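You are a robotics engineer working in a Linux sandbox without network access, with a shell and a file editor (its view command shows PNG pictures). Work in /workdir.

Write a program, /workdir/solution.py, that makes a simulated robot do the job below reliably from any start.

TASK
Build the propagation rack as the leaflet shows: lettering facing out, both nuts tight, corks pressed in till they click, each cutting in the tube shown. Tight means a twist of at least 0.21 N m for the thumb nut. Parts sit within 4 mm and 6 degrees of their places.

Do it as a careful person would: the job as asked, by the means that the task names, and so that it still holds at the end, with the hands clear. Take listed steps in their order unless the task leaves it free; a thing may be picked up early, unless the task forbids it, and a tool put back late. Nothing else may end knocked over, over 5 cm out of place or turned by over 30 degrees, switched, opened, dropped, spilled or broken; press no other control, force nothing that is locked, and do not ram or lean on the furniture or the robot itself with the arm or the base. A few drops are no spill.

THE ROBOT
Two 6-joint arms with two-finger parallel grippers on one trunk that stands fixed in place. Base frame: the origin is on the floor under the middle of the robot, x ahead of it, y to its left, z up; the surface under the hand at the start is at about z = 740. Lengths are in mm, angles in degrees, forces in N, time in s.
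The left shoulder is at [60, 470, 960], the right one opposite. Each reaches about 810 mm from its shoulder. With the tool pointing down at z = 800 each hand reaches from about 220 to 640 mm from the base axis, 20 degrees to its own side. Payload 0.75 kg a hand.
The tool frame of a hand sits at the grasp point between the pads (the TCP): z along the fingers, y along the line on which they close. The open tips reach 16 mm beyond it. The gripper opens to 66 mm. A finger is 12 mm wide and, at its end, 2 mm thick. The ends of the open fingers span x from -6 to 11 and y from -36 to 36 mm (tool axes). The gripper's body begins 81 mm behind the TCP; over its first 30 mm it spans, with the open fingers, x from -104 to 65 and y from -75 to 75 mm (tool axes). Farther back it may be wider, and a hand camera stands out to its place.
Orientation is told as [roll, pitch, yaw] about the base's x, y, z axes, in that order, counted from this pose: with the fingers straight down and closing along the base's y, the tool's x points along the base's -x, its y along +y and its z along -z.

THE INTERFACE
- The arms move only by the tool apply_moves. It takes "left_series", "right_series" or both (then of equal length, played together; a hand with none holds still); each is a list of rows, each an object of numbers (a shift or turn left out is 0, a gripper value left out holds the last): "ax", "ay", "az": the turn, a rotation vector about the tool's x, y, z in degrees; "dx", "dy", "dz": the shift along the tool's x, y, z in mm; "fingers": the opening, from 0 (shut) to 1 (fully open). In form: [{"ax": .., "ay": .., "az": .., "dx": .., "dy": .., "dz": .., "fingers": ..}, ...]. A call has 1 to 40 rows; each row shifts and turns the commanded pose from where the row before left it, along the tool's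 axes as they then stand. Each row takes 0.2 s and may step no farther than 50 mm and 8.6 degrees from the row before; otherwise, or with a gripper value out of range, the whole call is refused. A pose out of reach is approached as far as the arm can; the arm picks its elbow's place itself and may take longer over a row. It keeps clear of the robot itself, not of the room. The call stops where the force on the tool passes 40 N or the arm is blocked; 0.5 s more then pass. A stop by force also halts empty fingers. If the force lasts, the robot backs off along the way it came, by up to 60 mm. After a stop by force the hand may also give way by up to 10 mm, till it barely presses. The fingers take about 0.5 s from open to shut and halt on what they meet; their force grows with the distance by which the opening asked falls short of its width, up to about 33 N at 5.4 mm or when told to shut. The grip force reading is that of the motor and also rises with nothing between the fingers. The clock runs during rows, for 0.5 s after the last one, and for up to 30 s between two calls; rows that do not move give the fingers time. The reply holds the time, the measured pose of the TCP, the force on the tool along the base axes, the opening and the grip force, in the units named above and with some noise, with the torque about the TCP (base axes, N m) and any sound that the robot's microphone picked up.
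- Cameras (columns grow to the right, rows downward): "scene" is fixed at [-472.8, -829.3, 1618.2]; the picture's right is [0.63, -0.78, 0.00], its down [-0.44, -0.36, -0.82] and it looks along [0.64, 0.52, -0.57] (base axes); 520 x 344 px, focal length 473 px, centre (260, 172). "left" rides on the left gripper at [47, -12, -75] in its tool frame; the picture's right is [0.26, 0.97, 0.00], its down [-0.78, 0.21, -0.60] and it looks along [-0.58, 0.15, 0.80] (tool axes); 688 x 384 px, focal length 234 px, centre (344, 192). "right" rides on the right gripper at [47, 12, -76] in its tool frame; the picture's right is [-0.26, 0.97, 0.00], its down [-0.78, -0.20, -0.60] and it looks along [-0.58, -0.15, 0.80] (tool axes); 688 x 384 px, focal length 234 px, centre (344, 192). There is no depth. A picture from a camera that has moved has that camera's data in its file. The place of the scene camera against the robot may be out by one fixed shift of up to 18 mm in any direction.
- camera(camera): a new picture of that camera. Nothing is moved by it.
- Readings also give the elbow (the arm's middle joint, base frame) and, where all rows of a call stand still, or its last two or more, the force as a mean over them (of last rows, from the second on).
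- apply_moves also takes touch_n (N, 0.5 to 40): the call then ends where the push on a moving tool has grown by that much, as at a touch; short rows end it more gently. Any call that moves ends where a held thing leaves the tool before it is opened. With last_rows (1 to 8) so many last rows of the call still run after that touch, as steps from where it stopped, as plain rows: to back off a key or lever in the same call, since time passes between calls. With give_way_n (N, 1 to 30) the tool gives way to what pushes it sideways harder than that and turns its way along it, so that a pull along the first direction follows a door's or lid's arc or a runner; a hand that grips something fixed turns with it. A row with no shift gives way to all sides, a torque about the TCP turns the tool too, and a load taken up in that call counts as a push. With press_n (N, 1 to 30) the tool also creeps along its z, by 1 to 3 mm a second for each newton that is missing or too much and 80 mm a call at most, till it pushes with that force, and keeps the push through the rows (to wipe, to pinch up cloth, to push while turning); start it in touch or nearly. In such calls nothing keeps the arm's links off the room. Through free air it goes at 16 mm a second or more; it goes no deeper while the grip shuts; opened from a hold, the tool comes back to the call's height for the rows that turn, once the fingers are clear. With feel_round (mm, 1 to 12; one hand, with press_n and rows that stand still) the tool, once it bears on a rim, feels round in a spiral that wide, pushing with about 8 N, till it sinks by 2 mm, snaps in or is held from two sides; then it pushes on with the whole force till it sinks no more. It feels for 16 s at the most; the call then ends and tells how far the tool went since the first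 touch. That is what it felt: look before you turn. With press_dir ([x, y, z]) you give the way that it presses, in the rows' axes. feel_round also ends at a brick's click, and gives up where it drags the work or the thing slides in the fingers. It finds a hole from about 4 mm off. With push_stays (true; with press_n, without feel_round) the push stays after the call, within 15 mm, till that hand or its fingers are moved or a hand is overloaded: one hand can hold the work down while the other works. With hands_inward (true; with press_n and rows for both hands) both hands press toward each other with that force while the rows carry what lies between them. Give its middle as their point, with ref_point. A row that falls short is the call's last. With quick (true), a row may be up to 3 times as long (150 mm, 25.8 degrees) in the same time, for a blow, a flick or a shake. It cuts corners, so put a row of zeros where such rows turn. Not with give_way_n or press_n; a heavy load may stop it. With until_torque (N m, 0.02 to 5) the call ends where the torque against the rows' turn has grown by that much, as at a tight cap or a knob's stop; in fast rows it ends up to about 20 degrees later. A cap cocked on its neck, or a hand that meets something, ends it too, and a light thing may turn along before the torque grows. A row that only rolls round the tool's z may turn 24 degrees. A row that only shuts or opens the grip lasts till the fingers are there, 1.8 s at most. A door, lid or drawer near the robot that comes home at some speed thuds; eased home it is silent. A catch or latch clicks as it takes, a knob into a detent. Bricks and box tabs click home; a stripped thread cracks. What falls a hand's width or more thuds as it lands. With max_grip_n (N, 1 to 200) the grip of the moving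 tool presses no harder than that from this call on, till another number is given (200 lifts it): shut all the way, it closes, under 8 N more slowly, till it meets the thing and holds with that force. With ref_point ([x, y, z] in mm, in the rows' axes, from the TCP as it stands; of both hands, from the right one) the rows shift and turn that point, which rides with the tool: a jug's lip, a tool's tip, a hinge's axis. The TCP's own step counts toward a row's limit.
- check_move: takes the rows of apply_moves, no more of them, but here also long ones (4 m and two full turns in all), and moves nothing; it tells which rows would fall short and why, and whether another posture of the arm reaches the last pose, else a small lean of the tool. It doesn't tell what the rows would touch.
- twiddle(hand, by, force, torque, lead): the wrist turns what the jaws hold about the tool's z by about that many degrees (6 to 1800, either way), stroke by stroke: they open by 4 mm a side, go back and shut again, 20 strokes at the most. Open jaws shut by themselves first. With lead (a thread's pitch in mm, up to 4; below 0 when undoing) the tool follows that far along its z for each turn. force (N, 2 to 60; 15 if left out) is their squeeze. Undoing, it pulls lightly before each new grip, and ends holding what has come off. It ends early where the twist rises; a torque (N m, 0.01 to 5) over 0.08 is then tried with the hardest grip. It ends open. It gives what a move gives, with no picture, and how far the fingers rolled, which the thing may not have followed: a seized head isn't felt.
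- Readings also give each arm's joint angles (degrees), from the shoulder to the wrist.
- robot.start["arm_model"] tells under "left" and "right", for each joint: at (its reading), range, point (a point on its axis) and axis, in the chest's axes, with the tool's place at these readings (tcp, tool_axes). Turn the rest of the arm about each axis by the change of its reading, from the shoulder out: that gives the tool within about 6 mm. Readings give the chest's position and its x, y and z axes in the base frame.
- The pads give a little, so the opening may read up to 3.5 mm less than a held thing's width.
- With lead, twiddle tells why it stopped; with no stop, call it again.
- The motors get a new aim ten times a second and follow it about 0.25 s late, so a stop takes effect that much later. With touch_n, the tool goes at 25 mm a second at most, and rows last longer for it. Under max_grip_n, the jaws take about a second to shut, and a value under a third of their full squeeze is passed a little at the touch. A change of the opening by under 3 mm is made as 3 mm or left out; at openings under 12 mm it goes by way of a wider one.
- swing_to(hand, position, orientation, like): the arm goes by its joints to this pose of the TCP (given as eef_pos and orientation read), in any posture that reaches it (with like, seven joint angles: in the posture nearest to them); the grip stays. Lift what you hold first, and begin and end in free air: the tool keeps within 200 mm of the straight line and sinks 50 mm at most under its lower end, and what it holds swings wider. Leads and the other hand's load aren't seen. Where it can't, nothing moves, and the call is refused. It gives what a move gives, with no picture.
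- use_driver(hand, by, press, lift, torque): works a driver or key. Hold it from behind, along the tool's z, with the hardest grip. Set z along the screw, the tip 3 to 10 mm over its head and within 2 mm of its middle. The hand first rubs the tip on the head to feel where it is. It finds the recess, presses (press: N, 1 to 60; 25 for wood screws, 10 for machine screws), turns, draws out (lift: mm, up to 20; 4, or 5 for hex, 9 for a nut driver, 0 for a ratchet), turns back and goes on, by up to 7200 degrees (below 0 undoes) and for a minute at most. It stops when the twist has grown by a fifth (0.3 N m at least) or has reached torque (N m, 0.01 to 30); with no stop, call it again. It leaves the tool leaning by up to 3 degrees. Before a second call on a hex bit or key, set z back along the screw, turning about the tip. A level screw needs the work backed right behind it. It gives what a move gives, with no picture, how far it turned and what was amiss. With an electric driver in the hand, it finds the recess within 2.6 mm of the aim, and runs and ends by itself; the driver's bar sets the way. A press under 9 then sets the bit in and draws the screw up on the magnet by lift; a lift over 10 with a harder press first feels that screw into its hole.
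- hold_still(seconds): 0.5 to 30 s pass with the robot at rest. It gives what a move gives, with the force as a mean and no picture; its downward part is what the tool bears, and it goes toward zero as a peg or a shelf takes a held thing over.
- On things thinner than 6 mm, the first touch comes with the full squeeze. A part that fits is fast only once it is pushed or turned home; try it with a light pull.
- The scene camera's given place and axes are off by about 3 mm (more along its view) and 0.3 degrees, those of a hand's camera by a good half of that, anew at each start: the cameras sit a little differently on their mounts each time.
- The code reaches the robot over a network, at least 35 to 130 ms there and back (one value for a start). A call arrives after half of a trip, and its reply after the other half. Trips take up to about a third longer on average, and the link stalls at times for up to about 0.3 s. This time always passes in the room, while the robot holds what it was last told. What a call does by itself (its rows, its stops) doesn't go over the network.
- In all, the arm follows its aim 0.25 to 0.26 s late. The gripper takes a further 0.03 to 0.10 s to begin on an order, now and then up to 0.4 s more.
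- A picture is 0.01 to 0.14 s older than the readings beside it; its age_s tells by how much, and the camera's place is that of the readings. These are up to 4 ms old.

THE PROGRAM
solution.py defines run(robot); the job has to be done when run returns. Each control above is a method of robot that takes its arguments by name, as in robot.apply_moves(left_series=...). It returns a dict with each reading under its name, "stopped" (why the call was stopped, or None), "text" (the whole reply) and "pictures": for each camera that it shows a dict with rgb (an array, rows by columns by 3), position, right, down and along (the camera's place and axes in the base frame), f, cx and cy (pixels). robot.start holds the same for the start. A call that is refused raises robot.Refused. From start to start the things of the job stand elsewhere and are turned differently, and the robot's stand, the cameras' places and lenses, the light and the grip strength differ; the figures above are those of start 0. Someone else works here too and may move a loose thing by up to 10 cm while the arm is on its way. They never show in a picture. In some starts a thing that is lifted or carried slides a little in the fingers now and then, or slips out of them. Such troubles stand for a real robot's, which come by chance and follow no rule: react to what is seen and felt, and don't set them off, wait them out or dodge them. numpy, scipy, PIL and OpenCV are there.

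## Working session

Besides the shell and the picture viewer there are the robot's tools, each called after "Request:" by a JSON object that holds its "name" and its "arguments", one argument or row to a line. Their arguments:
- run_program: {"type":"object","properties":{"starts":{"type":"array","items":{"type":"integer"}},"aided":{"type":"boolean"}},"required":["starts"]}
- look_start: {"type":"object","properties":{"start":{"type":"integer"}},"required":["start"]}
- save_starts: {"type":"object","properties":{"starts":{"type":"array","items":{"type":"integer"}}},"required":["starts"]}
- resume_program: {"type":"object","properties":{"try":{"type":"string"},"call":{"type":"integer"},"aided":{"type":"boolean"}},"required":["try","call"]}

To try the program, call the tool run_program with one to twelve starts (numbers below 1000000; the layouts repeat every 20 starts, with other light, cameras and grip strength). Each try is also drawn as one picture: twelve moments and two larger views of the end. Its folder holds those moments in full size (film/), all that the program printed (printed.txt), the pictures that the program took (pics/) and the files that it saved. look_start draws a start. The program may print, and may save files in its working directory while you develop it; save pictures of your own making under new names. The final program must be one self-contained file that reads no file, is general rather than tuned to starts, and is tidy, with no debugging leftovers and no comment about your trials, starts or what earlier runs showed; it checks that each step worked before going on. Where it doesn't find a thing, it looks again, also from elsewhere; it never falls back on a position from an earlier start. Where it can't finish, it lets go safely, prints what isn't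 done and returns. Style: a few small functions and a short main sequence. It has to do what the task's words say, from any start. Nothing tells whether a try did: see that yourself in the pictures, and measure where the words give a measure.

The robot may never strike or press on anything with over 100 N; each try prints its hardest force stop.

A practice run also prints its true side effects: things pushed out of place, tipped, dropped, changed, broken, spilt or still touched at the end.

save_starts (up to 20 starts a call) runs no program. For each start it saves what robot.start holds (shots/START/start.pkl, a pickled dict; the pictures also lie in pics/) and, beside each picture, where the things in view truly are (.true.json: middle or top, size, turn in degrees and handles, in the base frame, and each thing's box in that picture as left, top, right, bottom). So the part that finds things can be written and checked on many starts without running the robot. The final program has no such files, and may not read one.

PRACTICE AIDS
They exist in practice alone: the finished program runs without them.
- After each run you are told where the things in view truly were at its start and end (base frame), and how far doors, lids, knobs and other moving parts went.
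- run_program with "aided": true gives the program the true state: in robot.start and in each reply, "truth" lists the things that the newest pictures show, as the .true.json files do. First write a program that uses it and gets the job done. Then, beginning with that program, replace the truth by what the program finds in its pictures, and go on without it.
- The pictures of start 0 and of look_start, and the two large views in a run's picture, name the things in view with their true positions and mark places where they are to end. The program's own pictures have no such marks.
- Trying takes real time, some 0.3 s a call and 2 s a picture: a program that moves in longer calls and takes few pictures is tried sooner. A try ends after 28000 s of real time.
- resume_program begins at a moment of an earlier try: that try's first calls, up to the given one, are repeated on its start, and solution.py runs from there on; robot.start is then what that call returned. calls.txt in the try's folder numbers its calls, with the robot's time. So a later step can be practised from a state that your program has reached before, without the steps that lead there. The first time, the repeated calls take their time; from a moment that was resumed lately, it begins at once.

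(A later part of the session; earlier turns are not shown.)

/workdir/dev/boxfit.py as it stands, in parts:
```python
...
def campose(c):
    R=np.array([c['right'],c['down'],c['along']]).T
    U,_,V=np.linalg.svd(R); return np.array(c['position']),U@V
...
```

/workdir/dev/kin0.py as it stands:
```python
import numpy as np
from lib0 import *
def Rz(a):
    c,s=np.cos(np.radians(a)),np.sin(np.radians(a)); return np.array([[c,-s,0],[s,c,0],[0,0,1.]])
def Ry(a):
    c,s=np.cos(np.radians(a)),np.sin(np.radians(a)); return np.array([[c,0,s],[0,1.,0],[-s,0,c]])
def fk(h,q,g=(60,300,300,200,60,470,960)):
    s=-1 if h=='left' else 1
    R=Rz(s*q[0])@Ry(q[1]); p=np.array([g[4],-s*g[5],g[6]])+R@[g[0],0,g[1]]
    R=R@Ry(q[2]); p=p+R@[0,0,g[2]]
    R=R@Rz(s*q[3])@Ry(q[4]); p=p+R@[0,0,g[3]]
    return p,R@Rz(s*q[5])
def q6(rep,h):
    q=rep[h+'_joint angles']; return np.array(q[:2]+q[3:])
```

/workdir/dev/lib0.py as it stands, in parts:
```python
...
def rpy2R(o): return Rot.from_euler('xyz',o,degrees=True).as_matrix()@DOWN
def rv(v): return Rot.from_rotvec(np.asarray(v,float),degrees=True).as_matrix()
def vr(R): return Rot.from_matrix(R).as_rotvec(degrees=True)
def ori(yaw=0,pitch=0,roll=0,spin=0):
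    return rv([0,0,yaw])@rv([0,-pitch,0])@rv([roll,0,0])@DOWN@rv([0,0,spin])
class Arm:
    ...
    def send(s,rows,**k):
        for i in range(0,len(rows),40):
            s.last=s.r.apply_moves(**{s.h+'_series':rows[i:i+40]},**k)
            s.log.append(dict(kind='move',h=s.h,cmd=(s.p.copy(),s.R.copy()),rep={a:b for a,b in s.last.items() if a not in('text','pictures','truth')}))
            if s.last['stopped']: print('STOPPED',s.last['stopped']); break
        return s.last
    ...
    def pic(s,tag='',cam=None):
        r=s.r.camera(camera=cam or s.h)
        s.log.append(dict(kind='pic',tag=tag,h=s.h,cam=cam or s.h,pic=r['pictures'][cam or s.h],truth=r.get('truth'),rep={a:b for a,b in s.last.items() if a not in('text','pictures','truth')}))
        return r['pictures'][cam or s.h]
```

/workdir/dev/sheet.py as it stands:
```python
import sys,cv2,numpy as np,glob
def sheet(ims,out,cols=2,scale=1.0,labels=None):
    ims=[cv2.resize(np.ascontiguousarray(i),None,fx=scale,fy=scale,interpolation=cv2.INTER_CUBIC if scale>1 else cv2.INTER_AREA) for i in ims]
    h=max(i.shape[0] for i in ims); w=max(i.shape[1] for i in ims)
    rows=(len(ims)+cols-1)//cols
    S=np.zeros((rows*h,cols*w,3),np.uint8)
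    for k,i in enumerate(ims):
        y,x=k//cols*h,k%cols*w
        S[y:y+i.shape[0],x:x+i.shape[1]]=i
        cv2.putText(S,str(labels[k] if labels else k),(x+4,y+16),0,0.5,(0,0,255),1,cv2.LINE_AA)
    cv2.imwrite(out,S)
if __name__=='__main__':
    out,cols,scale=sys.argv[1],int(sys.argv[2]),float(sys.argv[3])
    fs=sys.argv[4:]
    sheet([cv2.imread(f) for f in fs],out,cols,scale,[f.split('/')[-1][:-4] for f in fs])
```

```bash
cd /workdir; python3 -c "
import pickle
log=pickle.load(open('runs/003_start0/log.pkl','rb'))
l=[l for l in log if l['kind']=='pic'][0]
print(l['truth'][:3], list(l['pic']))
"; ls runs/003_start0/pics | head -20; cat runs/003_start0/pics/045_left.json
```

```text
[{'name': 'rack base', 'centre': [401.0, -90.0, 753.0], 'size': [340.0, 100.0, 27.0], 'yaw': -86.0, 'tilt': 0, 'foot_top_z': [740.0, 767.0]}, {'name': 'rack rail', 'centre': [258.0, -56.0, 746.0], 'size': [330.0, 44.0, 12.0], 'yaw': -96.0, 'tilt': 0, 'foot_top_z': [740.0, 752.0]}, {'name': 'name plate', 'centre': [285.0, 255.0, 770.0], 'size': [80.0, 5.0, 42.0], 'yaw': -90.0, 'tilt': 0, 'foot_top_z': [749.0, 791.0]}] ['position', 'right', 'down', 'along', 'f', 'cx', 'cy', 'age_s', 'rgb']
000_left.json
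000_left.png
000_right.json
000_right.png
000_scene.json
000_scene.png
045_left.json
045_left.png
050_left.json
050_left.png
055_left.json
055_left.png
059_left.json
059_left.png
064_left.json
064_left.png
069_left.json
069_left.png
074_left.json
074_left.png
{"position": [241.9, 239.5, 980.5], "right": [-0.2562, 0.9665, -0.0147], "down": [0.7706, 0.2134, 0.6004], "along": [0.5835, 0.1426, -0.7995], "f": 233.8, "cx": 344.0, "cy": 192.0, "age_s": 0.031}
```

```bash
cd /workdir; cat >> dev/kin0.py <<'E'
G=(59.55,300,300,199.7,60,470,960)
def chain(h,q):
    s=-1 if h=='left' else 1
    p=np.array([60.,-s*470,960]); R=np.eye(3); P=[];A=[]
    for j,(turn,sg,link) in enumerate([(Rz,s,None),(Ry,1,[G[0],0,300]),(Ry,1,[0,0,300]),(Rz,s,None),(Ry,1,[0,0,G[3]]),(Rz,s,None)]):
        P.append(p);A.append(sg*R[:,2 if turn is Rz else 1]); R=R@turn(sg*q[j])
        if link: p=p+R@link
    return p,R,np.array(P),np.array(A)
def jac(h,q):
    p,R,P,A=chain(h,q); return np.vstack([np.cross(A,p-P).T,A.T])
def ik(h,p,R,near=None):
    s=-1 if h=='left' else 1
    W=p-G[3]*R[:,2]-[60,-s*470,960]
    a=np.degrees(np.arctan2(W[1],W[0])); r=np.hypot(*W[:2]); d=np.hypot(r,W[2]); U=np.hypot(G[0],300); off=np.degrees(np.arctan2(G[0],300))
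    c=(d*d-U*U-9e4)/(600*U)
    if abs(c)>1: return None
    e=np.degrees(np.arccos(c))
    q2=np.degrees(np.arctan2(r,W[2])-np.arctan2(300*np.sin(np.radians(e)),U+300*c))-off
    M=(Rz(a)@Ry(q2+e+off)).T@R
    b=np.degrees(np.arccos(np.clip(M[2,2],-1,1))); u=np.degrees(np.arctan2(M[1,2],M[0,2])); v=np.degrees(np.arctan2(M[2,1],-M[2,0]))
    w=lambda x:(x+180)%360-180
    S=[np.array([s*a,q2,e+off,s*u,b,s*v]),np.array([s*a,q2,e+off,w(s*u+180),-b,w(s*v+180)])]
    return S[0] if near is None else min(S,key=lambda x:abs(x-near).sum())
E
cat > /tmp/a.py <<'E'
import sys; sys.path.insert(0,'/workdir/dev')
from kin0 import *
np.set_printoptions(precision=3,suppress=True,linewidth=150)
log=pickle.load(open('runs/003_start0/log.pkl','rb'))
for h in('left','right'):
    M=[l for l in log if l['kind']=='move' and l['h']==h]
    E=[];T=[];D=[];D2=[];prev=None
    for l in M:
        r=l['rep']; q=q6(r,h); qm=ik(h,np.array(r[h+'_eef_pos']),rpy2R(r[h+'_orientation']),q); c=ik(h,*l['cmd'],q)
        J=jac(h,qm); tau=J[:3].T@np.array(r[h+'_contact_force'])/1000+J[3:].T@np.array(r[h+'_torque'])
        E.append(c-qm);T.append(tau);D.append(qm-q); D2.append(c-(c if prev is None else prev)); prev=c
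    E=np.array(E);T=np.array(T);D2=np.array(D2)
    print(h,'ik-q',np.mean(D,0),np.std(D,0))
    for j in range(6):
        k,b=np.polyfit(E[:,j],T[:,j],1); m=abs(D2[:,j])>2
        print(j,'k',round(k,3),'b',round(b,3),'res deg',round((T[:,j]-k*E[:,j]-b).std()/abs(k),3),'lag',np.percentile((E[:,j]*np.sign(D2[:,j]))[m],[5,25,50,75,95]))
E
python3 /tmp/a.py
```

```text
left ik-q [ 0.007 -0.005  0.025 -0.031 -0.042  0.06 ] [0.038 0.038 0.048 0.062 0.062 0.063]
0 k -0.78 b -0.019 res deg 0.479 lag [-0.284  0.173  0.234  0.284  0.389]
1 k -0.705 b 0.19 res deg 1.529 lag [-0.226  0.354  0.621  0.721  1.271]
2 k -2.706 b 0.057 res deg 0.444 lag [-0.178  0.379  0.725  0.968  1.441]
3 k 0.056 b -0.002 res deg 4.118 lag [-0.953 -0.609  0.058  0.471  1.429]
4 k 1.37 b -0.097 res deg 0.816 lag [-0.546  0.007  0.212  0.399  0.621]
5 k -0.14 b -0.004 res deg 0.416 lag [-0.298 -0.002  0.204  0.527  1.079]
right ik-q [ 0.013 -0.001  0.016 -0.024 -0.044  0.051] [0.047 0.046 0.052 0.065 0.054 0.064]
0 k -0.343 b 0.068 res deg 0.849 lag [-0.002  0.146  0.345  0.401  0.772]
1 k -0.926 b 0.16 res deg 1.07 lag [-0.158  0.326  0.52   0.678  1.236]
2 k -2.238 b -0.214 res deg 0.648 lag [-0.174  0.088  0.537  0.812  1.307]
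3 k 0.066 b 0.014 res deg 3.668 lag [-0.35  -0.208  0.133  0.3    0.844]
4 k -0.229 b 0.139 res deg 4.585 lag [-0.358 -0.172  0.191  0.614  0.761]
5 k -0.106 b 0.005 res deg 0.66 lag [-0.213  0.112  0.371  0.627  0.98 ]
```

```bash
cd /workdir; cat > /tmp/a.py <<'E'
import sys; sys.path.insert(0,'/workdir/dev')
from kin0 import *
np.set_printoptions(precision=2,suppress=True,linewidth=170,sign=' ')
log=pickle.load(open('runs/003_start0/log.pkl','rb'))
for h in('left',):
    M=[l for l in log if l['kind']=='move' and l['h']==h]
    prev=None
    for l in M[:36:2]+M[36::2]:
        r=l['rep']; q=q6(r,h); qm=ik(h,np.array(r[h+'_eef_pos']),rpy2R(r[h+'_orientation']),q); c=ik(h,*l['cmd'],q)
        J=jac(h,qm); tau=J[:3].T@np.array(r[h+'_contact_force'])/1000+J[3:].T@np.array(r[h+'_torque'])
        print(qm.round(0),c-qm,tau)
E
python3 /tmp/a.py
```

```text
[  45.    9.  101.    0.   71.   45.] [-0.36 -1.14  1.2  -0.08 -0.56 -0.43] [ 0.36 -0.12 -3.16  0.2  -2.08  0.1 ]
[  45.    9.  101.    0.   71.   45.] [-0.37 -0.97  0.87 -0.08 -0.25 -0.45] [ 0.26 -0.12 -2.43  0.12 -1.53  0.07]
[  45.    9.  101.    0.   71.   45.] [-0.41 -0.77  0.62 -0.15 -0.27 -0.36] [ 0.43  0.43 -1.23  0.21 -1.16  0.08]
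[  45.    9.  101.    0.   71.   45.] [-0.35 -0.3   0.03 -0.15 -0.15 -0.3 ] [ 0.47  0.42  0.65  0.26  0.28  0.07]
[  45.    9.  101.    0.   71.   45.] [-0.44  0.06 -0.27 -0.15 -0.08 -0.39] [ 0.23  0.82  2.66  0.09  1.35  0.06]
[  44.    9.  100.    0.   71.   44.] [-0.32  0.38 -0.32 -0.15 -0.2  -0.17] [ 0.15  0.46  2.96  0.08  1.77  0.08]
[  44.    9.  100.    0.   71.   44.] [-0.17  0.38 -0.19 -0.15 -0.19 -0.03] [ 0.34  0.68  2.61  0.16  1.49  0.06]
[  44.    9.  100.    0.   71.   44.] [ 0.12 -0.06  0.43 -0.15 -0.37  0.27] [-0.2  -0.1  -0.4  -0.23 -0.17 -0.1 ]
[  44.    9.  100.    0.   71.   44.] [ 0.47 -0.47  0.54 -0.22 -0.14  0.55] [-0.17 -0.3  -2.2  -0.17 -1.27 -0.12]
[  45.    9.  101.    0.   71.   45.] [ 0.26 -0.83  0.83 -0.15 -0.14  0.21] [-0.11 -0.28 -2.74 -0.14 -1.7  -0.09]
[  45.    8.  101.    0.   71.   45.] [ 0.35 -0.73  0.6  -0.22 -0.23  0.33] [ 0.01 -0.29 -3.02 -0.04 -1.86 -0.08]
[  45.    8.  102.    0.   70.   45.] [ 0.32 -0.5   0.68 -0.15 -0.32  0.27] [-0.04 -0.55 -2.81 -0.1  -1.56 -0.11]
[  45.    8.  102.    0.   70.   45.] [ 0.3  -0.31  0.61 -0.15 -0.44  0.25] [ 0.02 -0.42 -2.16 -0.08 -1.18 -0.09]
[  45.    8.  102.    0.   69.   45.] [ 0.31 -0.1   0.71 -0.15 -0.47  0.26] [ 0.05 -0.82 -2.27 -0.04 -1.07 -0.04]
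[  45.    8.  102.    0.   69.   45.] [ 0.3  -0.1   0.63 -0.15 -0.24  0.25] [ 0.03 -0.4  -1.25 -0.03 -0.65 -0.03]
[  45.    8.  102.    0.   69.   45.] [ 0.27 -0.3   0.25 -0.15 -0.09  0.23] [-0.04 -0.14 -0.79 -0.09 -0.55 -0.07]
[  45.    8.  102.    0.   70.   45.] [ 0.31 -0.5  -0.09 -0.22 -0.04  0.29] [-0.37  1.07 -0.29 -0.28 -0.78 -0.08]
[  45.    8.  102.    0.   70.   45.] [ 0.29 -0.6  -0.49 -0.15  0.1   0.24] [-0.34  1.78  1.91 -0.17  0.34 -0.01]
[  45.    8.  102.    0.   70.   45.] [ 0.25 -0.69 -0.49 -0.22  0.12  0.23] [-0.07  2.01  1.62 -0.09 -0.02 -0.06]
[ 44.  -0. 122.   0.  58.  43.] [-0.5   0.77  0.31 -0.19 -0.23 -0.39] [ 0.16 -1.16 -1.31  0.17 -0.11  0.12]
[  37.    4.  112.    0.   64.   37.] [ 0.07  0.9  -0.6  -0.24 -0.26  0.07] [ 0.4   0.72  2.99  0.2   1.51  0.05]
[  37.    5.  113.    0.   63.   37.] [ 0.03 -0.32 -1.11 -0.33  0.39  0.08] [ 0.26  1.95  1.63  0.1   0.04 -0.01]
[  33.   14.  102.    0.   63.   32.] [-0.37  0.83 -0.24 -0.42  0.12 -0.08] [ 0.43 -1.52 -1.61  0.2  -0.31  0.07]
[ 72. -14. 139. -38.  51.  95.] [ 0.28 -0.86  0.77  0.09  0.5  -0.2 ] [ 0.54 -0.03 -2.12 -0.37 -1.29 -0.04]
[ 72. -15. 141. -38.  51.  95.] [ 0.08  0.32 -0.84  0.64  0.38 -0.14] [ 0.13  1.4   2.1   0.71  0.17  0.05]
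[ 44.  12. 129. -55.  25.  93.] [-0.14  0.2   0.28  0.67  0.67 -0.81] [ 0.09 -1.47 -1.65 -0.26 -0.14 -0.01]
[ 49.  28.  79. -13.  88. 140.] [-0.55  0.21 -0.29  0.21  0.12  0.21] [-0.19  0.92  3.49  0.25  2.13 -0.08]
[ 48.  29.  79. -13.  88. 140.] [-0.15 -1.31  0.17  0.1  -0.12 -0.04] [ 0.21  2.04  1.3   0.3  -0.18  0.08]
[   7.   12.  121.   41.   50. -111.] [-0.21  0.61  0.11 -0.93 -0.13  0.3 ] [-0.17 -1.44 -1.4   0.35 -0.06  0.04]
[   9.  -11.  136.   38.   56. -103.] [ 0.39 -0.45  0.37 -0.94 -0.26  0.65] [-1.1  -0.35 -2.65  0.2  -1.41 -0.03]
[  10.  -11.  138.   38.   55. -103.] [-0.31 -0.49 -0.93 -1.43  0.47  1.  ] [ 0.16  1.56  1.92 -0.58 -0.02 -0.07]
[ 37.  19.  88. -14.  58.  43.] [ 0.23  0.52 -0.83 -0.46  0.15  0.21] [-1.34  0.85  3.57 -0.13  2.2  -0.08]
[56. 29. 75. -0. 76. 56.] [ 0.21  0.6  -0.99  0.26  0.56  0.54] [-0.07  0.88  3.53 -0.16  2.38 -0.12]
[56. 30. 75. -0. 76. 56.] [ 0.23 -0.66 -1.04  0.12  0.45  0.41] [ 0.24  2.42  1.45  0.01 -0.04 -0.1 ]
[58. 40. 74. -8. 58. 42.] [ 0.29  0.68 -0.19  0.24  0.25  0.02] [-0.69 -1.33 -0.95 -0.28 -0.16 -0.04]
[66. 23. 87. -0. 71. 56.] [ 0.21 -1.37  1.23  0.44 -0.3   0.07] [-0.11 -0.02 -3.3  -0.17 -2.48 -0.12]
[66. 22. 89. -1. 71. 56.] [ 0.14 -0.68 -0.73  0.5   0.15 -0.12] [-0.64  2.12  1.62 -0.34  0.12 -0.09]
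[54. 18. 97.  1. 54. -7.] [-0.3   0.48  0.16  0.21  0.39 -0.62] [ 0.35 -2.08 -1.77  0.2  -0.3   0.04]
[ 45.   6.  95.   0.  80.  44.] [-0.07 -0.71 -0.23 -0.21  0.02  0.67] [ 0.38  1.86  1.36  0.12 -0.14 -0.06]
```

```bash
cd /workdir; cat >> dev/kin0.py <<'E'
def jgo(A,q1,still=2,fingers=None):
    q0=ik(A.h,A.p,A.R,q6(A.last,A.h)); n=2
    while True:
        P=[chain(A.h,q0+(q1-q0)*t)[:2] for t in (1-np.cos(np.linspace(0,np.pi,n+1)))/2*.5+np.linspace(0,.5,n+1)]
        if all(np.linalg.norm(a[0]-b[0])<48 and np.linalg.norm(vr(a[1].T@b[1]))<8.3 for a,b in zip(P,P[1:])): break
        n+=1
    rows=sum((A.rows(p,R,50,8.6) for p,R in P[1:]),[])+[{} for _ in range(still)]
    if fingers is not None: rows[0]['fingers']=fingers
    return A.send(rows)
E
cat > solution.py <<'E'
import sys; sys.path.insert(0,'/workdir/dev')
from kin0 import *
GP=np.array([[0,36,16],[0,-36,16],[65,0,-70],[-104,0,-81],[0,75,-81],[0,-75,-81],[0,0,-200]])
def run(robot):
    log=[dict(kind='start',rep=robot.start)]
    rng=np.random.default_rng(1)
    T={t['name']:t for t in robot.start['truth']}
    ox,oy=np.array(T['name plate']['centre'][:2])-[285,255]
    def safe(h,q):
        p,R=chain(h,q)[:2]; P=GP@R.T+p
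        zmin=np.where(P[:,1]<oy-240,985,np.where(P[:,1]>oy+130,885,830))
        return (P[:,2]>zmin).all() and (P[:,0]<ox+540).all() and (P[:,0]>200).all()
    A={h:Arm(robot,h,log) for h in('left','right')}
    try:
      for h,o in(('left','right'),('right','left')):
        s=1 if h=='left' else -1
        a=A[h]
        jgo(A[o],np.array([-20,-15,100,0,90,0.]))
        for k in range(42):
            q0=ik(h,a.p,a.R,q6(a.last,h))
            for it in range(100000):
                p=np.array([rng.uniform(220,520)+ox,s*rng.uniform(-150,450)+oy*.5,rng.uniform(850,1100)])
                R=ori(-s*rng.uniform(-20,90),rng.uniform(-10,60),0,rng.uniform(-100,100))
                q=ik(h,p,R)
                if q is None or not(20<q[2]<150 and q[1]<65 and 15<q[4]<120 and abs(q[3])<100 and abs(q[5])<165): continue
                if abs(q-q0).max()>70: continue
                c=p+R@[47,0,-75]; al=R@[-.4,0,.92]; 
                if al[2]>-.5: continue
                hit=c+al*(750-c[2])/al[2]
                if not(250+ox<hit[0]<600+ox and -480+oy<hit[1]<330+oy): continue
                if all(safe(h,q0+(q-q0)*t) for t in np.linspace(.1,1,10)): break
            jgo(a,q,3,fingers=1.0); a.pic(); a.pic(cam='scene') if k%14==0 else None
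    finally:
        pickle.dump(log,open('log.pkl','wb'))
E
```

```text
(no output)
```

Request:
{"name": "run_program", "arguments": {
  "starts": [0,13],
  "aided": true
}}

```text
start 0: the program ran to its end; ended at 263 s after 176 calls; force stops 0; side effects: none; picture: runs/004_start0/film.png
truly, at the start (base frame, mm): rack base middle [401.0, -90.0, 753.0], turned -86.0 degrees; rack rail middle [258.0, -56.0, 746.0], turned -96.0 degrees; name plate middle [285.0, 255.0, 770.0], turned -90.0 degrees; rack upright middle [445.0, 305.0, 798.0], turned -90.0 degrees; rack upright middle [445.0, 205.0, 798.0], turned -90.0 degrees; rooting tube middle [306.0, -325.0, 804.0], turned -90.0 degrees; green cutting middle [426.0, -437.0, 845.0], turned -90.0 degrees; rooting tube middle [306.0, -381.0, 804.0], turned -90.0 degrees; pink cutting middle [425.0, -325.0, 845.0], turned -90.0 degrees; rooting tube middle [306.0, -437.0, 804.0], turned -90.0 degrees; white cutting middle [426.0, -493.0, 845.0], turned -90.0 degrees; rooting tube middle [307.0, -493.0, 804.0], turned -90.0 degrees; purple cutting middle [425.0, -381.0, 845.0], turned -90.0 degrees; thumb nut middle [388.0, 263.0, 757.0], turned -88.0 degrees; thumb nut middle [268.0, 181.0, 757.0], turned -69.0 degrees; bored cork middle [335.0, 336.0, 760.0], turned -90.0 degrees
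truly, at the end (base frame, mm): rack base middle [401.0, -90.0, 753.0], turned -86.0 degrees; rack rail middle [258.0, -56.0, 746.0], turned -96.0 degrees; name plate middle [285.0, 255.0, 770.0], turned -90.0 degrees; rack upright middle [445.0, 305.0, 798.0], turned -90.0 degrees; rack upright middle [445.0, 205.0, 798.0], turned -90.0 degrees; rooting tube middle [306.0, -325.0, 804.0], turned -90.0 degrees; green cutting middle [426.0, -437.0, 845.0], turned -90.0 degrees; rooting tube middle [306.0, -381.0, 804.0], turned -90.0 degrees; pink cutting middle [425.0, -325.0, 845.0], turned -90.0 degrees; rooting tube middle [306.0, -437.0, 804.0], turned -90.0 degrees; white cutting middle [426.0, -493.0, 845.0], turned -90.0 degrees; rooting tube middle [307.0, -493.0, 804.0], turned -90.0 degrees; purple cutting middle [425.0, -381.0, 845.0], turned -90.0 degrees; thumb nut middle [388.0, 263.0, 757.0], turned -88.0 degrees; thumb nut middle [268.0, 181.0, 757.0], turned -69.0 degrees; bored cork middle [335.0, 336.0, 760.0], turned -90.0 degrees

start 13: the program ran to its end; ended at 253 s after 176 calls; force stops 0; side effects: none; picture: runs/004_start13/film.png
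truly, at the start (base frame, mm): rack base middle [417.0, -83.0, 753.0], turned -86.0 degrees; rack rail middle [256.0, -104.0, 746.0], turned -90.0 degrees; name plate middle [279.0, 262.0, 770.0], turned -93.0 degrees; rack upright middle [530.0, 276.0, 748.0], turned -14.0 degrees; rack upright middle [437.0, 204.0, 798.0], turned -93.0 degrees; rooting tube middle [320.0, -316.0, 804.0], turned -90.0 degrees; green cutting middle [440.0, -428.0, 845.0], turned -90.0 degrees; rooting tube middle [320.0, -372.0, 804.0], turned -90.0 degrees; pink cutting middle [440.0, -316.0, 845.0], turned -90.0 degrees; rooting tube middle [320.0, -428.0, 804.0], turned -90.0 degrees; white cutting middle [434.0, -545.0, 759.0], turned 120.0 degrees; rooting tube middle [320.0, -484.0, 804.0], turned -90.0 degrees; purple cutting middle [440.0, -372.0, 845.0], turned -90.0 degrees; thumb nut middle [384.0, 302.0, 757.0], turned -93.0 degrees; thumb nut middle [393.0, 351.0, 757.0], turned -96.0 degrees; bored cork middle [333.0, 340.0, 760.0], turned -93.0 degrees
truly, at the end (base frame, mm): rack base middle [417.0, -83.0, 753.0], turned -86.0 degrees; rack rail middle [256.0, -104.0, 746.0], turned -90.0 degrees; name plate middle [279.0, 262.0, 770.0], turned -93.0 degrees; rack upright middle [530.0, 276.0, 748.0], turned -14.0 degrees; rack upright middle [437.0, 204.0, 798.0], turned -93.0 degrees; rooting tube middle [320.0, -316.0, 804.0], turned -90.0 degrees; green cutting middle [440.0, -428.0, 845.0], turned -90.0 degrees; rooting tube middle [320.0, -372.0, 804.0], turned -90.0 degrees; pink cutting middle [440.0, -316.0, 845.0], turned -90.0 degrees; rooting tube middle [320.0, -428.0, 804.0], turned -90.0 degrees; white cutting middle [434.0, -545.0, 759.0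], turned 120.0 degrees; rooting tube middle [320.0, -484.0, 804.0], turned -90.0 degrees; purple cutting middle [440.0, -372.0, 845.0], turned -90.0 degrees; thumb nut middle [384.0, 302.0, 757.0], turned -93.0 degrees; thumb nut middle [393.0, 351.0, 757.0], turned -96.0 degrees; bored cork middle [333.0, 340.0, 760.0], turned -93.0 degrees
```

```bash
cd /workdir; ls -la --time-style=full-iso runs/004_start*/{solution.py,log.pkl}; ls runs/004_start13/pics/*left.png | tail -n +2 | awk 'NR%3==0' | head -8 > /tmp/l;  ls runs/004_start13/pics/*right.png | tail -n +2 | awk 'NR%3==0' | head -7 >> /tmp/l; cat /tmp/l | xargs python3 dev/sheet.py v/a.png 3 0.8
```

```text
-rw-r--r-- 1 agent agent 72306634 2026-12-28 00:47:29.514697906 +0000 runs/004_start0/log.pkl
-rw-r--r-- 1 agent agent     1732 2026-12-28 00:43:57.808537029 +0000 runs/004_start0/solution.py
-rw-r--r-- 1 agent agent 72306626 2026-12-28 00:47:22.638697577 +0000 runs/004_start13/log.pkl
-rw-r--r-- 1 agent agent     1732 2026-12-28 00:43:58.031981172 +0000 runs/004_start13/solution.py
```

View /workdir/v/a.png

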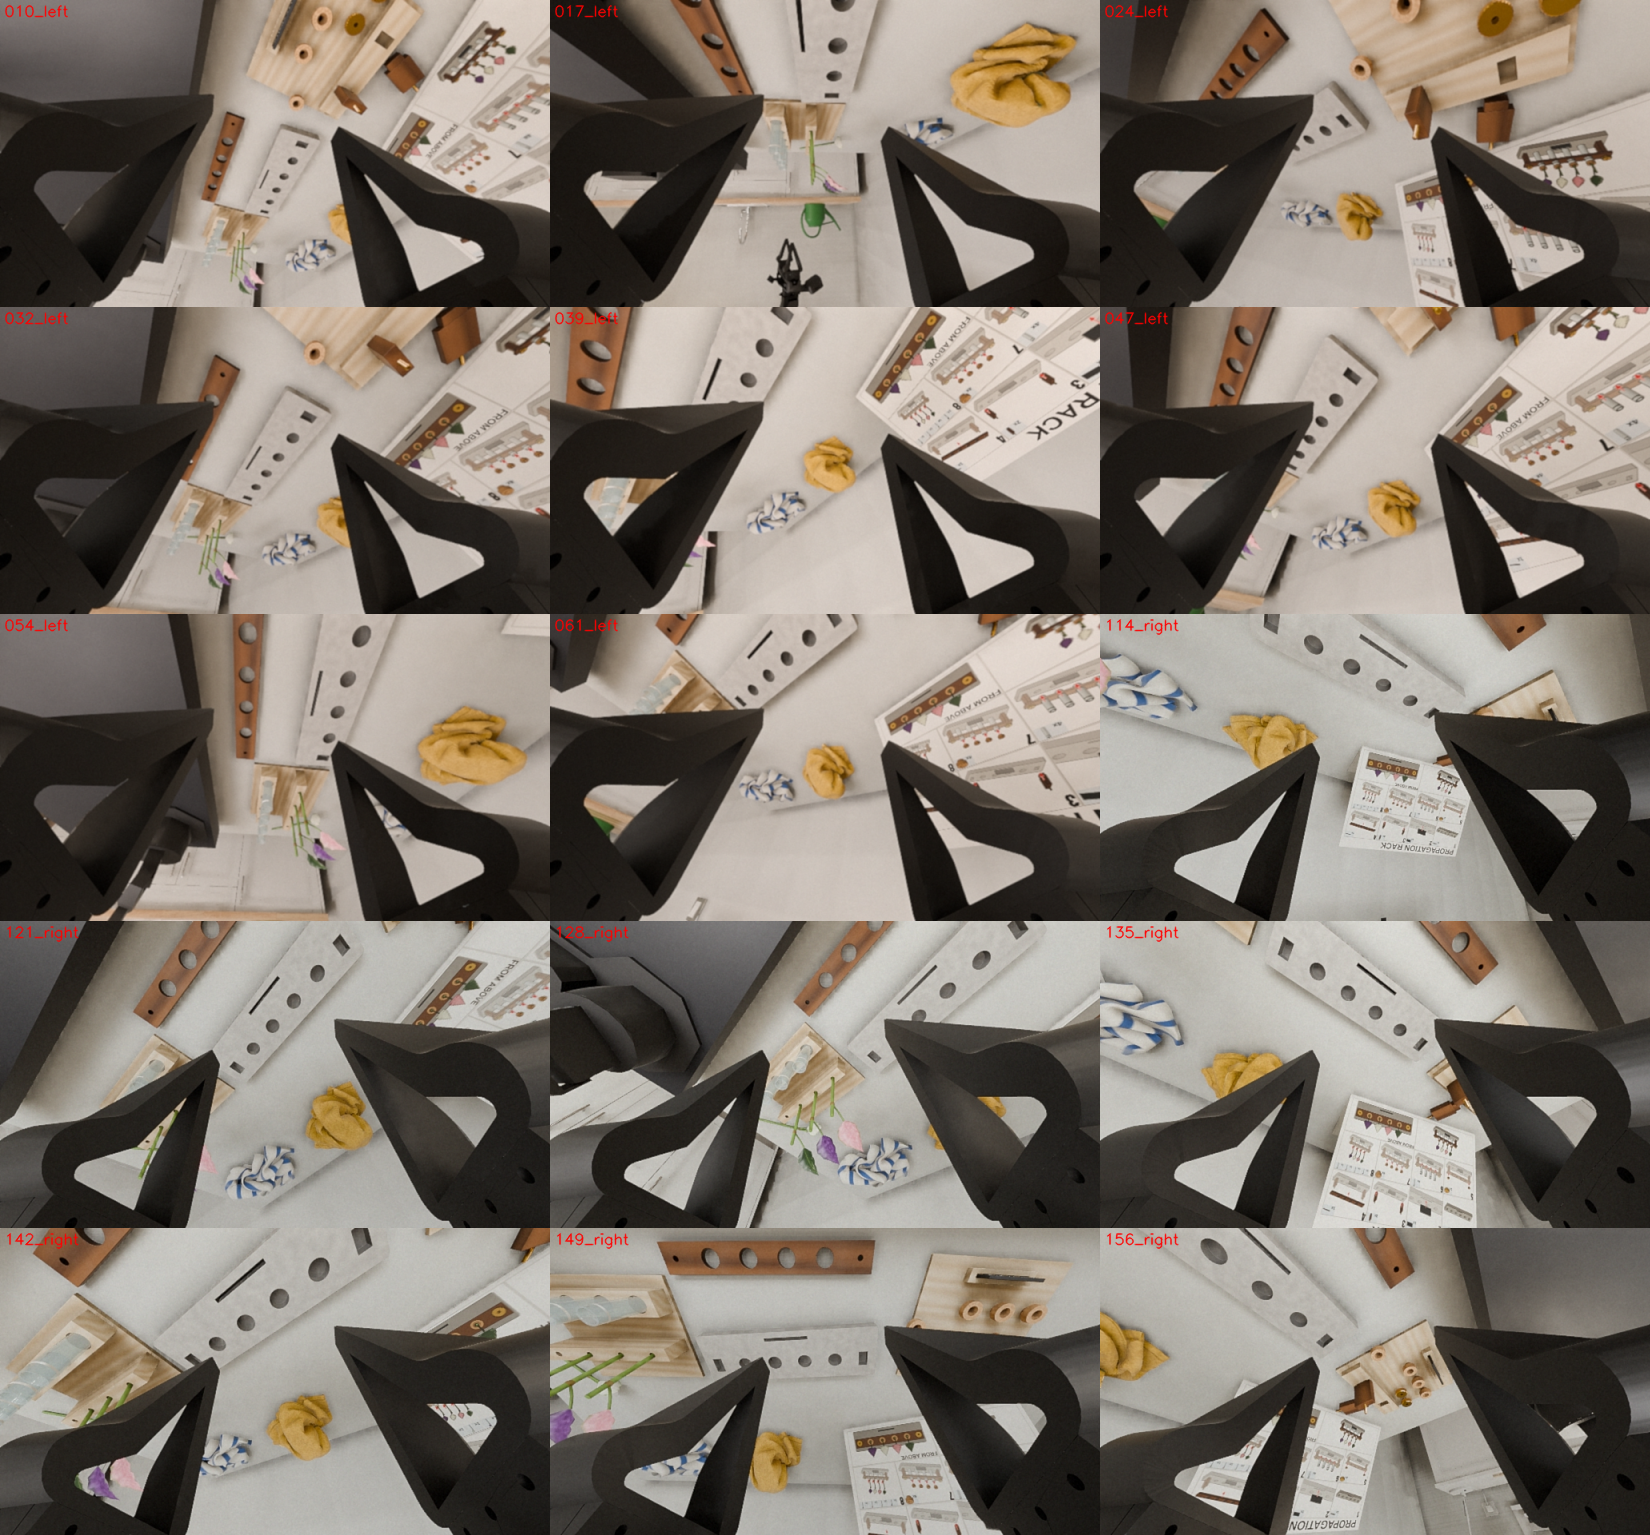

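```bash
cd /workdir; df -h . | tail -1; cat > dev/ba.py <<'E'
import sys,cv2
from kin0 import *
from boxfit import campose
import scipy.sparse as sp, scipy.sparse.linalg as spl
np.set_printoptions(precision=2,suppress=True,linewidth=170,sign=' ')
run=sys.argv[1]
log=pickle.load(open(run+'/log.pkl','rb'))
L=[l for l in log if l['kind']=='pic' and l['cam']!='scene']
F=233.8
mask={}
for h in('left','right'):
    g=np.array([l['pic']['rgb'].max(2) for l in L if l['h']==h])
    m=(np.percentile(g,85,axis=0)<110).astype('u1'); mask[h]=1-cv2.dilate(m,np.ones((9,9),'u1'))
sift=cv2.SIFT_create(1500,contrastThreshold=.015)
K=[];D=[];pos=[];rot=[]
for l in L:
    k,d=sift.detectAndCompute(cv2.cvtColor(l['pic']['rgb'],cv2.COLOR_RGB2GRAY),mask[l['h']])
    K.append((np.array([x.pt for x in k])+.25-[344,192])/F); d=np.sqrt(d/d.sum(1,keepdims=True)); D.append(d)
    p,R=campose(l['pic']);pos.append(p);rot.append(R)
pos=np.array(pos);rot=np.array(rot);pos0=pos.copy();rot0=rot.copy()
def rays(i): 
    r=np.c_[K[i],np.ones(len(K[i]))]@rot[i].T; return r/np.linalg.norm(r,axis=1,keepdims=True)
raw={}
for i in range(len(L)):
    for j in range(i):
        S=D[i]@D[j].T; b=S.argmax(1); s1=S.max(1); mut=S.argmax(0)[b]==np.arange(len(b)); S[np.arange(len(b)),b]=0; s2=S.max(1)
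        ok=mut&((1-s1)<.6*(1-s2))
        raw[i,j]=(np.nonzero(ok)[0],b[ok])
def tracks(tol,first):
    par={}
    def find(x):
        while par.setdefault(x,x)!=x: par[x]=par[par[x]]; x=par[x]
        return x
    RR=[rays(i) for i in range(len(L))]
    for (i,j),(a,b) in raw.items():
        if len(a)<(12 if first else 3): continue
        t=pos[j]-pos[i]; t/=np.linalg.norm(t); n=np.cross(t,RR[j][b]); n/=np.linalg.norm(n,axis=1,keepdims=True)
        ok=abs((n*RR[i][a]).sum(1))<tol
        a,b=a[ok],b[ok]
        if first:
            if len(a)<12: continue
            E,m=cv2.findEssentialMat(K[i][a],K[j][b],np.eye(3),cv2.RANSAC,.99,1./F)
            if m is None or m.sum()<10: continue
            a,b=a[m[:,0]>0],b[m[:,0]>0]
        for x,y in zip(a,b): par[find((i,x))]=find((j,y))
    T={}
    for x in list(par): T.setdefault(find(x),[]).append(x)
    X=[];obs=[]
    for t in T.values():
        if len(t)<3 or len({x[0] for x in t})<len(t): continue
        r=np.array([RR[i][k] for i,k in t]);c=pos[[i for i,k in t]]
        M=np.eye(3)-r[:,:,None]*r[:,None,:]; A=M.sum(0)
        if np.linalg.eigvalsh(A)[0]<.01: continue
        x=np.linalg.solve(A,(M@c[:,:,None]).sum(0)[:,0])
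        if (((x-c)*r).sum(1)<60).any(): continue
        obs+=[(i,len(X),*K[i][k]) for i,k in t]; X.append(x)
    return np.array(X),np.array(obs)
def skew(v):
    S=np.zeros(v.shape+(3,));S[:,0,1]=-v[:,2];S[:,0,2]=v[:,1];S[:,1,2]=-v[:,0];return S-S.transpose(0,2,1)
intr=np.zeros((2,2)); hand=np.array([l['h']=='right' for l in L]).astype(int)
def ba(X,obs,scales):
    global intr
    ci=obs[:,0].astype(int);pi=obs[:,1].astype(int);n=len(L);m=len(X)
    for sc in scales:
        d=X[pi]-pos[ci];P=np.einsum('nij,ni->nj',rot[ci],d);uv=P[:,:2]/P[:,2:]; r2=(uv**2).sum(1,keepdims=True); it=intr[hand[ci]]
        r=(uv*(1+it[:,:1]+it[:,1:]*r2)-obs[:,2:])*F; e=np.linalg.norm(r,axis=1); w=(1/(1+(e/sc)**2))**.5*(P[:,2]>20)/.4
        Jp=np.zeros((len(P),2,3));Jp[:,0,0]=Jp[:,1,1]=F/P[:,2];Jp[:,:,2]=-F*uv/P[:,2:]
        JX=Jp@rot[ci].transpose(0,2,1); J=np.concatenate([-JX,JX@skew(d),JX,np.stack([uv*F,uv*r2*F],2)],2)*w[:,None,None]
        cols=np.c_[ci[:,None]*6+np.arange(6),6*n+4+pi[:,None]*3+np.arange(3),6*n+2*hand[ci][:,None]+np.arange(2)]
        Js=sp.csr_matrix((J.ravel(),(np.repeat(np.arange(2*len(P)),11),np.repeat(cols,2,0).ravel())),(2*len(P),6*n+4+3*m))
        pw=np.r_[np.tile([1/15.]*3+[1/.08]*3,n),[1e3 if sc>1.5 else 10]*4,[1e-2]*(3*m)]**2
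        pr=np.r_[np.c_[pos-pos0,Rot.from_matrix(rot@rot0.transpose(0,2,1)).as_rotvec()].ravel(),intr.ravel(),np.zeros(3*m)]
        H=(Js.T@Js+sp.diags(pw)).tocsc(); g=Js.T@(r*w[:,None]).ravel()+pw*pr; k=6*n+4
        Cb=H[k:,k:].tobsr((3,3)); Ci=sp.bsr_matrix((np.linalg.inv(Cb.data),Cb.indices,Cb.indptr)); B=H[:k,k:]
        Sc=(H[:k,:k]-B@Ci@B.T).toarray(); dc=-np.linalg.solve(Sc,g[:k]-B@(Ci@g[k:])); dx=-Ci@(g[k:]+B.T@dc)
        intr=intr+dc[-4:].reshape(2,2); dc=dc[:-4].reshape(n,6); pos[:]+=dc[:,:3]; rot[:]=Rot.from_rotvec(dc[:,3:]).as_matrix()@rot; X+=dx.reshape(m,3)
    print(m,len(obs),'med',np.median(e),(e<1).mean(),intr.ravel()*100,np.bincount(ci[e<1],minlength=n))
    return X,e
X,obs=tracks(.15,True); X,e=ba(X,obs,[30,20,10,10,5,5,3,3,2,2,2])
for tol in(.02,.008):
    X,obs=tracks(tol,False); X,e=ba(X,obs,[4,3,2,2,1,1,.7,.7,.7])
pickle.dump(dict(pos=pos,rot=rot,X=X,obs=obs,e=e,mask=mask),open(run+'/ba.pkl','wb'))
E
export PYTHONPATH=dev; time python3 dev/ba.py runs/004_start0; python3 dev/ba.py runs/004_start13
```

```text
/dev/vda        252G  1.7G   80G   3% /Traceback (most recent call last):
  File "/workdir/dev/ba.py", line 1, in <module>
    import sys,cv2
ModuleNotFoundError: No module named 'cv2'

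real	0m0.032s
user	0m0.028s
sys	0m0.004s
Traceback (most recent call last):
  File "/workdir/dev/ba.py", line 1, in <module>
    import sys,cv2
ModuleNotFoundError: No module named 'cv2'
```

```bash
cd /workdir; echo $PYTHONPATH; time python3 dev/ba.py runs/004_start0; python3 dev/ba.py runs/004_start13
```

```text
2295 13487 med 0.4792522134787977 0.7502039000519019 [-0.04 -0.02 -0.13 -0.05] [  59  107  181  135  164   50  220  112   74  190   97  178  108   72  221  131   93  158   35   70  179  158  178   42  209  121  132  202   59  120   87  159   81
  122  141  163  165  117  112   78   48   87  134  159  132   84    9   24  113  141  153   38  117   90  203  214  134  171  163   78  113   85  173  161  207  149
  201   57  140   83   69  156   18   61   43   92   59  141  140  111   71  136  130  150]
2429 14038 med 0.4274102329125474 0.724177233224106 [-0.08 -0.05 -0.13 -0.03] [  73  125  191  139  158   65  208  118   85  186  105  180  116   74  211  129  105  145   42   80  167  155  165   36  185  131  130  186   71  142   94  163   81
  129  152  154  157  127  118   74   50   87  118  152  147   99   29   33  114  128  155   51  108  104  173  200  123  176  154   91  113  103  181  155  182  147
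  183   54  140   83   79  168   29   63   44   89   68  134  124  113   71  131  110  158]
2666 15829 med 0.38169708975191535 0.7874155031903468 [-0.06 -0.02 -0.13 -0.04] [  93  148  229  169  202   77  248  142  104  226  138  224  142   86  241  162  129  186   55   92  205  184  224   42  223  144  166  233   86  156  127  197   97
  153  180  185  189  157  147   95   73  112  146  186  170  128   32   35  159  152  184   54  132  124  226  262  168  201  184  108  142  125  214  191  229  177
  229   84  162   95   87  197   31   73   57  119   76  168  161  137   81  175  158  177]
2260 13339 med 0.4783412574770936 0.7531299197840917 [-0.03 -0.12 -0.08 -0.14] [ 135   97  237  236  207   70  261  107  154  135  141  195  195   83  249  172  127  199   44   84   89  220  188  198   26  210  129  190  186   67  189   80  250
   78  133  191  195  197  181  102   62   74  121   92  102   55   59  113  116   30   70   49  139  152  102  102   82   57   72  113  128  139  101  156   36   90
  124   54   87  112   85   65  147   67   44   90   49   60   44   23  115   86   45  110]
2392 14013 med 0.4283747450083752 0.7216870049239992 [-0.17 -0.07 -0.2  -0.09] [ 132   97  232  224  199   61  239  109  153  137  137  183  197   86  234  174  144  203   49   78   80  202  174  190   36  199  159  192  169   73  190   73  230
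   78  147  182  170  200  183  115   66   83  133  102  111   77   71   96  115   50   86   58  138  151   96  109   73   67   73  120  120  132   97  156   41  103
  123   69   86  113  108   69  153   72   52   86   58   59   44   27  108   86   45  121]
2578 15646 med 0.38464061986262543 0.7755336827304103 [-0.13 -0.05 -0.22 -0.09] [ 183  118  281  267  253   69  288  113  198  170  180  219  252   93  286  214  173  247   56   83   89  251  221  233   44  226  170  246  216   79  243   87  278
   84  192  221  210  251  223  127   88  123  152  117  128   89   71  118  147   48   90   62  166  178  121  140   83   74   87  131  133  163  117  179   51  115
  143   80   99  138  111   91  171   86   52  106   63   67   50   31  138   90   55  158]
real	0m28.924s
user	0m36.876s
sys	0m0.552s
```

```bash
cd /workdir; cat > dev/errfit.py <<'E'
import sys
from kin0 import *
from boxfit import campose
from scipy.optimize import least_squares
np.set_printoptions(precision=2,suppress=True,linewidth=170,sign=' ')
def grav(h,q):
    p,R,P,A=chain(h,q)
    W=P[4];E=P[2];S=P[1]
    ms=[(0.8,S+(E-S)*.7,1),(0.35,E+(W-E)*.35,2),(0.5,E+(W-E)*.8,3),(0.1,W+(p-W)*.25,4),(0.65,W+(p-W)*.45+R@[-15,0,0],5)]
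    return np.array([sum(m*9.81e-3*np.cross(c-P[j],[0,0,-1])@A[j] for m,c,k in ms if k>=j) for j in range(6)])
def load(run):
    log=pickle.load(open(run+'/log.pkl','rb')); B=pickle.load(open(run+'/ba.pkl','rb'))
    st=log[0]['rep']; L=[l for l in log if l['kind']=='pic' and l['cam']!='scene']
    mount={}
    for h in('left','right'):
        A=[]
        for l in L:
            if l['h']==h:
                p=np.array(l['rep'][h+'_eef_pos']);R=rpy2R(l['rep'][h+'_orientation']);c,Rc=campose(l['pic']); A.append(np.r_[R.T@(c-p),vr(R.T@Rc)])
        a=np.median(A,0); mount[h]=(a[:3],rv(a[3:]))
    out=[];prev={}
    for i,l in enumerate(L):
        h=l['h'];c,Rc=campose(l['pic']);R=Rc@mount[h][1].T;p=c-R@mount[h][0]; q=ik(h,p,R,q6(l['rep'],h))
        out.append(dict(h=h,q=q,d=np.sign(q-prev.get(h,q)),g=grav(h,q),c=B['pos'][i],Rc=B['rot'][i],n=((B['obs'][:,0]==i)&(B['e']<1)).sum(),pic=l['pic'])); prev[h]=q
    return out,mount,B
if __name__=='__main__':
  for run in sys.argv[1:]:
    D,mount,B=load(run); D=[d for d in D if d['n']>60]
    for use in('o','og','ogd','ogds'):
        def res(x):
            out=[]
            for d in D:
                a=x[7:].reshape(2,-1)[int(d['h']=='right')]
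                dq=a[:6]+a[6:12]*d['g']*('g' in use)+a[12:18]*d['d']*('d' in use)+a[24:30]*np.tanh(d['g']/.05)*('s' in use)
                p,R=chain(d['h'],d['q']+dq)[:2]; m=mount[d['h']]
                c=p+R@(m[0]+a[18:21]); Rc=R@rv(a[21:24])@m[1]
                cb=(rv(x[3:6])@(d['c']-[400,0,900]))*(1+x[6]/100)+[400,0,900]+x[:3]
                out.append(np.r_[c-cb,5*vr(Rc@(rv(x[3:6])@d['Rc']).T)])
            return np.r_[np.ravel(out),x[7:]*np.tile([.1]*18+[.5]*3+[4]*3+[.3]*6,2)]
        r=least_squares(res,np.zeros(67),loss='soft_l1',max_nfev=8)
        E=r.fun[:6*len(D)].reshape(-1,6)/[1,1,1,5,5,5]
        print(run,use,'res',E.std(0),'gauge',r.x[:7])
        if use in('ogd','ogds'): print(r.x[7:].reshape(10,6))
E
python3 dev/errfit.py runs/004_start0 runs/004_start13
```

```text
runs/004_start0 o res [ 1.22  0.92  0.97  0.12  0.12  0.08] gauge [-0.36  1.03 -0.19  0.92  1.   -1.18  1.96]
runs/004_start0 og res [ 0.58  0.46  0.53  0.07  0.07  0.05] gauge [-5.17  5.52  0.22  1.19  1.29 -1.07  1.64]
runs/004_start0 ogd res [ 0.56  0.45  0.51  0.07  0.08  0.05] gauge [-5.33  5.53 -0.07  1.22  1.32 -1.07  1.66]
[[-0.14 -0.71  0.12 -1.1   2.53 -0.22]
 [ 0.    0.02  0.03  0.12  0.06  0.47]
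 [ 0.01 -0.01 -0.01  0.01  0.   -0.01]
 [ 1.11 -0.14 -2.4   0.09  0.09 -0.  ]
 [ 0.   -0.    0.   -0.    0.    0.  ]
 [-0.71 -1.01  0.42  3.32  0.07  3.2 ]
 [ 0.    0.02  0.07 -0.21 -0.05  0.61]
 [ 0.02 -0.01 -0.03 -0.   -0.02 -0.  ]
 [ 0.83  1.12 -0.05  0.11 -0.3   0.04]
 [ 0.    0.    0.    0.    0.    0.  ]]
runs/004_start0 ogds res [ 0.6   0.45  0.48  0.08  0.07  0.05] gauge [-4.52  5.16 -0.27  1.2   1.28 -1.08  1.72]
[[-0.18 -0.32 -0.03 -1.12  2.6  -0.27]
 [ 0.    0.02  0.02 -0.08  0.09  0.04]
 [-0.   -0.02 -0.01  0.01 -0.01 -0.  ]
 [ 1.06 -0.13 -1.81  0.09  0.07 -0.  ]
 [-0.   -0.29 -0.02  0.04  0.03  0.  ]
 [-0.79 -0.53  0.22  3.31  0.01  3.64]
 [-0.    0.02  0.08  0.16 -0.2   0.01]
 [ 0.02 -0.   -0.03 -0.   -0.02 -0.01]
 [ 0.94  0.75  0.    0.11 -0.3  -0.46]
 [-0.   -0.47  0.19 -0.08  0.07  0.04]]
runs/004_start13 o res [ 1.29  1.02  1.84  0.11  0.11  0.07] gauge [-0.02 -2.11 -0.22 -0.25  0.58  0.47  0.24]
runs/004_start13 og res [ 2.83  1.24  2.05  0.4   0.24  0.22] gauge [ 0.04 -0.36 -0.02  0.07  0.17 -0.01  0.1 ]
runs/004_start13 ogd res [ 2.73  1.42  2.08  0.45  0.36  0.25] gauge [ 0.05 -0.25 -0.    0.16  0.19 -0.08  0.04]
[[ 0.28 -0.43 -0.04 -0.22 -0.73  0.35]
 [-0.   -0.    0.01  0.06 -0.11  0.  ]
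 [ 0.09  0.01 -0.1  -0.04 -0.02 -0.01]
 [ 0.08 -0.11  0.03 -0.33 -0.37 -0.26]
 [-0.   -0.   -0.    0.   -0.   -0.  ]
 [-0.54  0.17 -0.03  1.28  0.68  0.02]
 [ 0.    0.01 -0.02 -0.01  0.13 -0.  ]
 [-0.13 -0.06 -0.03  0.09 -0.06  0.07]
 [-0.1   0.06  0.   -0.34  0.53 -0.05]
 [ 0.    0.    0.    0.    0.    0.  ]]
runs/004_start13 ogds res [ 2.79  1.33  2.01  0.42  0.37  0.24] gauge [ 0.04 -0.23  0.01  0.08  0.18 -0.04  0.07]
[[ 0.25 -0.36 -0.03 -0.16 -0.62  0.36]
 [-0.    0.02  0.07  0.02 -0.06  0.  ]
 [ 0.09  0.01 -0.09  0.03 -0.05 -0.02]
 [ 0.07 -0.1   0.03 -0.28 -0.33 -0.27]
 [-0.   -0.36 -0.03  0.16 -0.34  0.02]
 [-0.51  0.16 -0.04  1.22  0.55  0.01]
 [-0.    0.01 -0.07 -0.01  0.1   0.  ]
 [-0.12 -0.05 -0.04  0.08 -0.04  0.06]
 [-0.09  0.05  0.01 -0.34  0.45 -0.05]
 [-0.    0.16 -0.04  0.03  0.49 -0.  ]]
```

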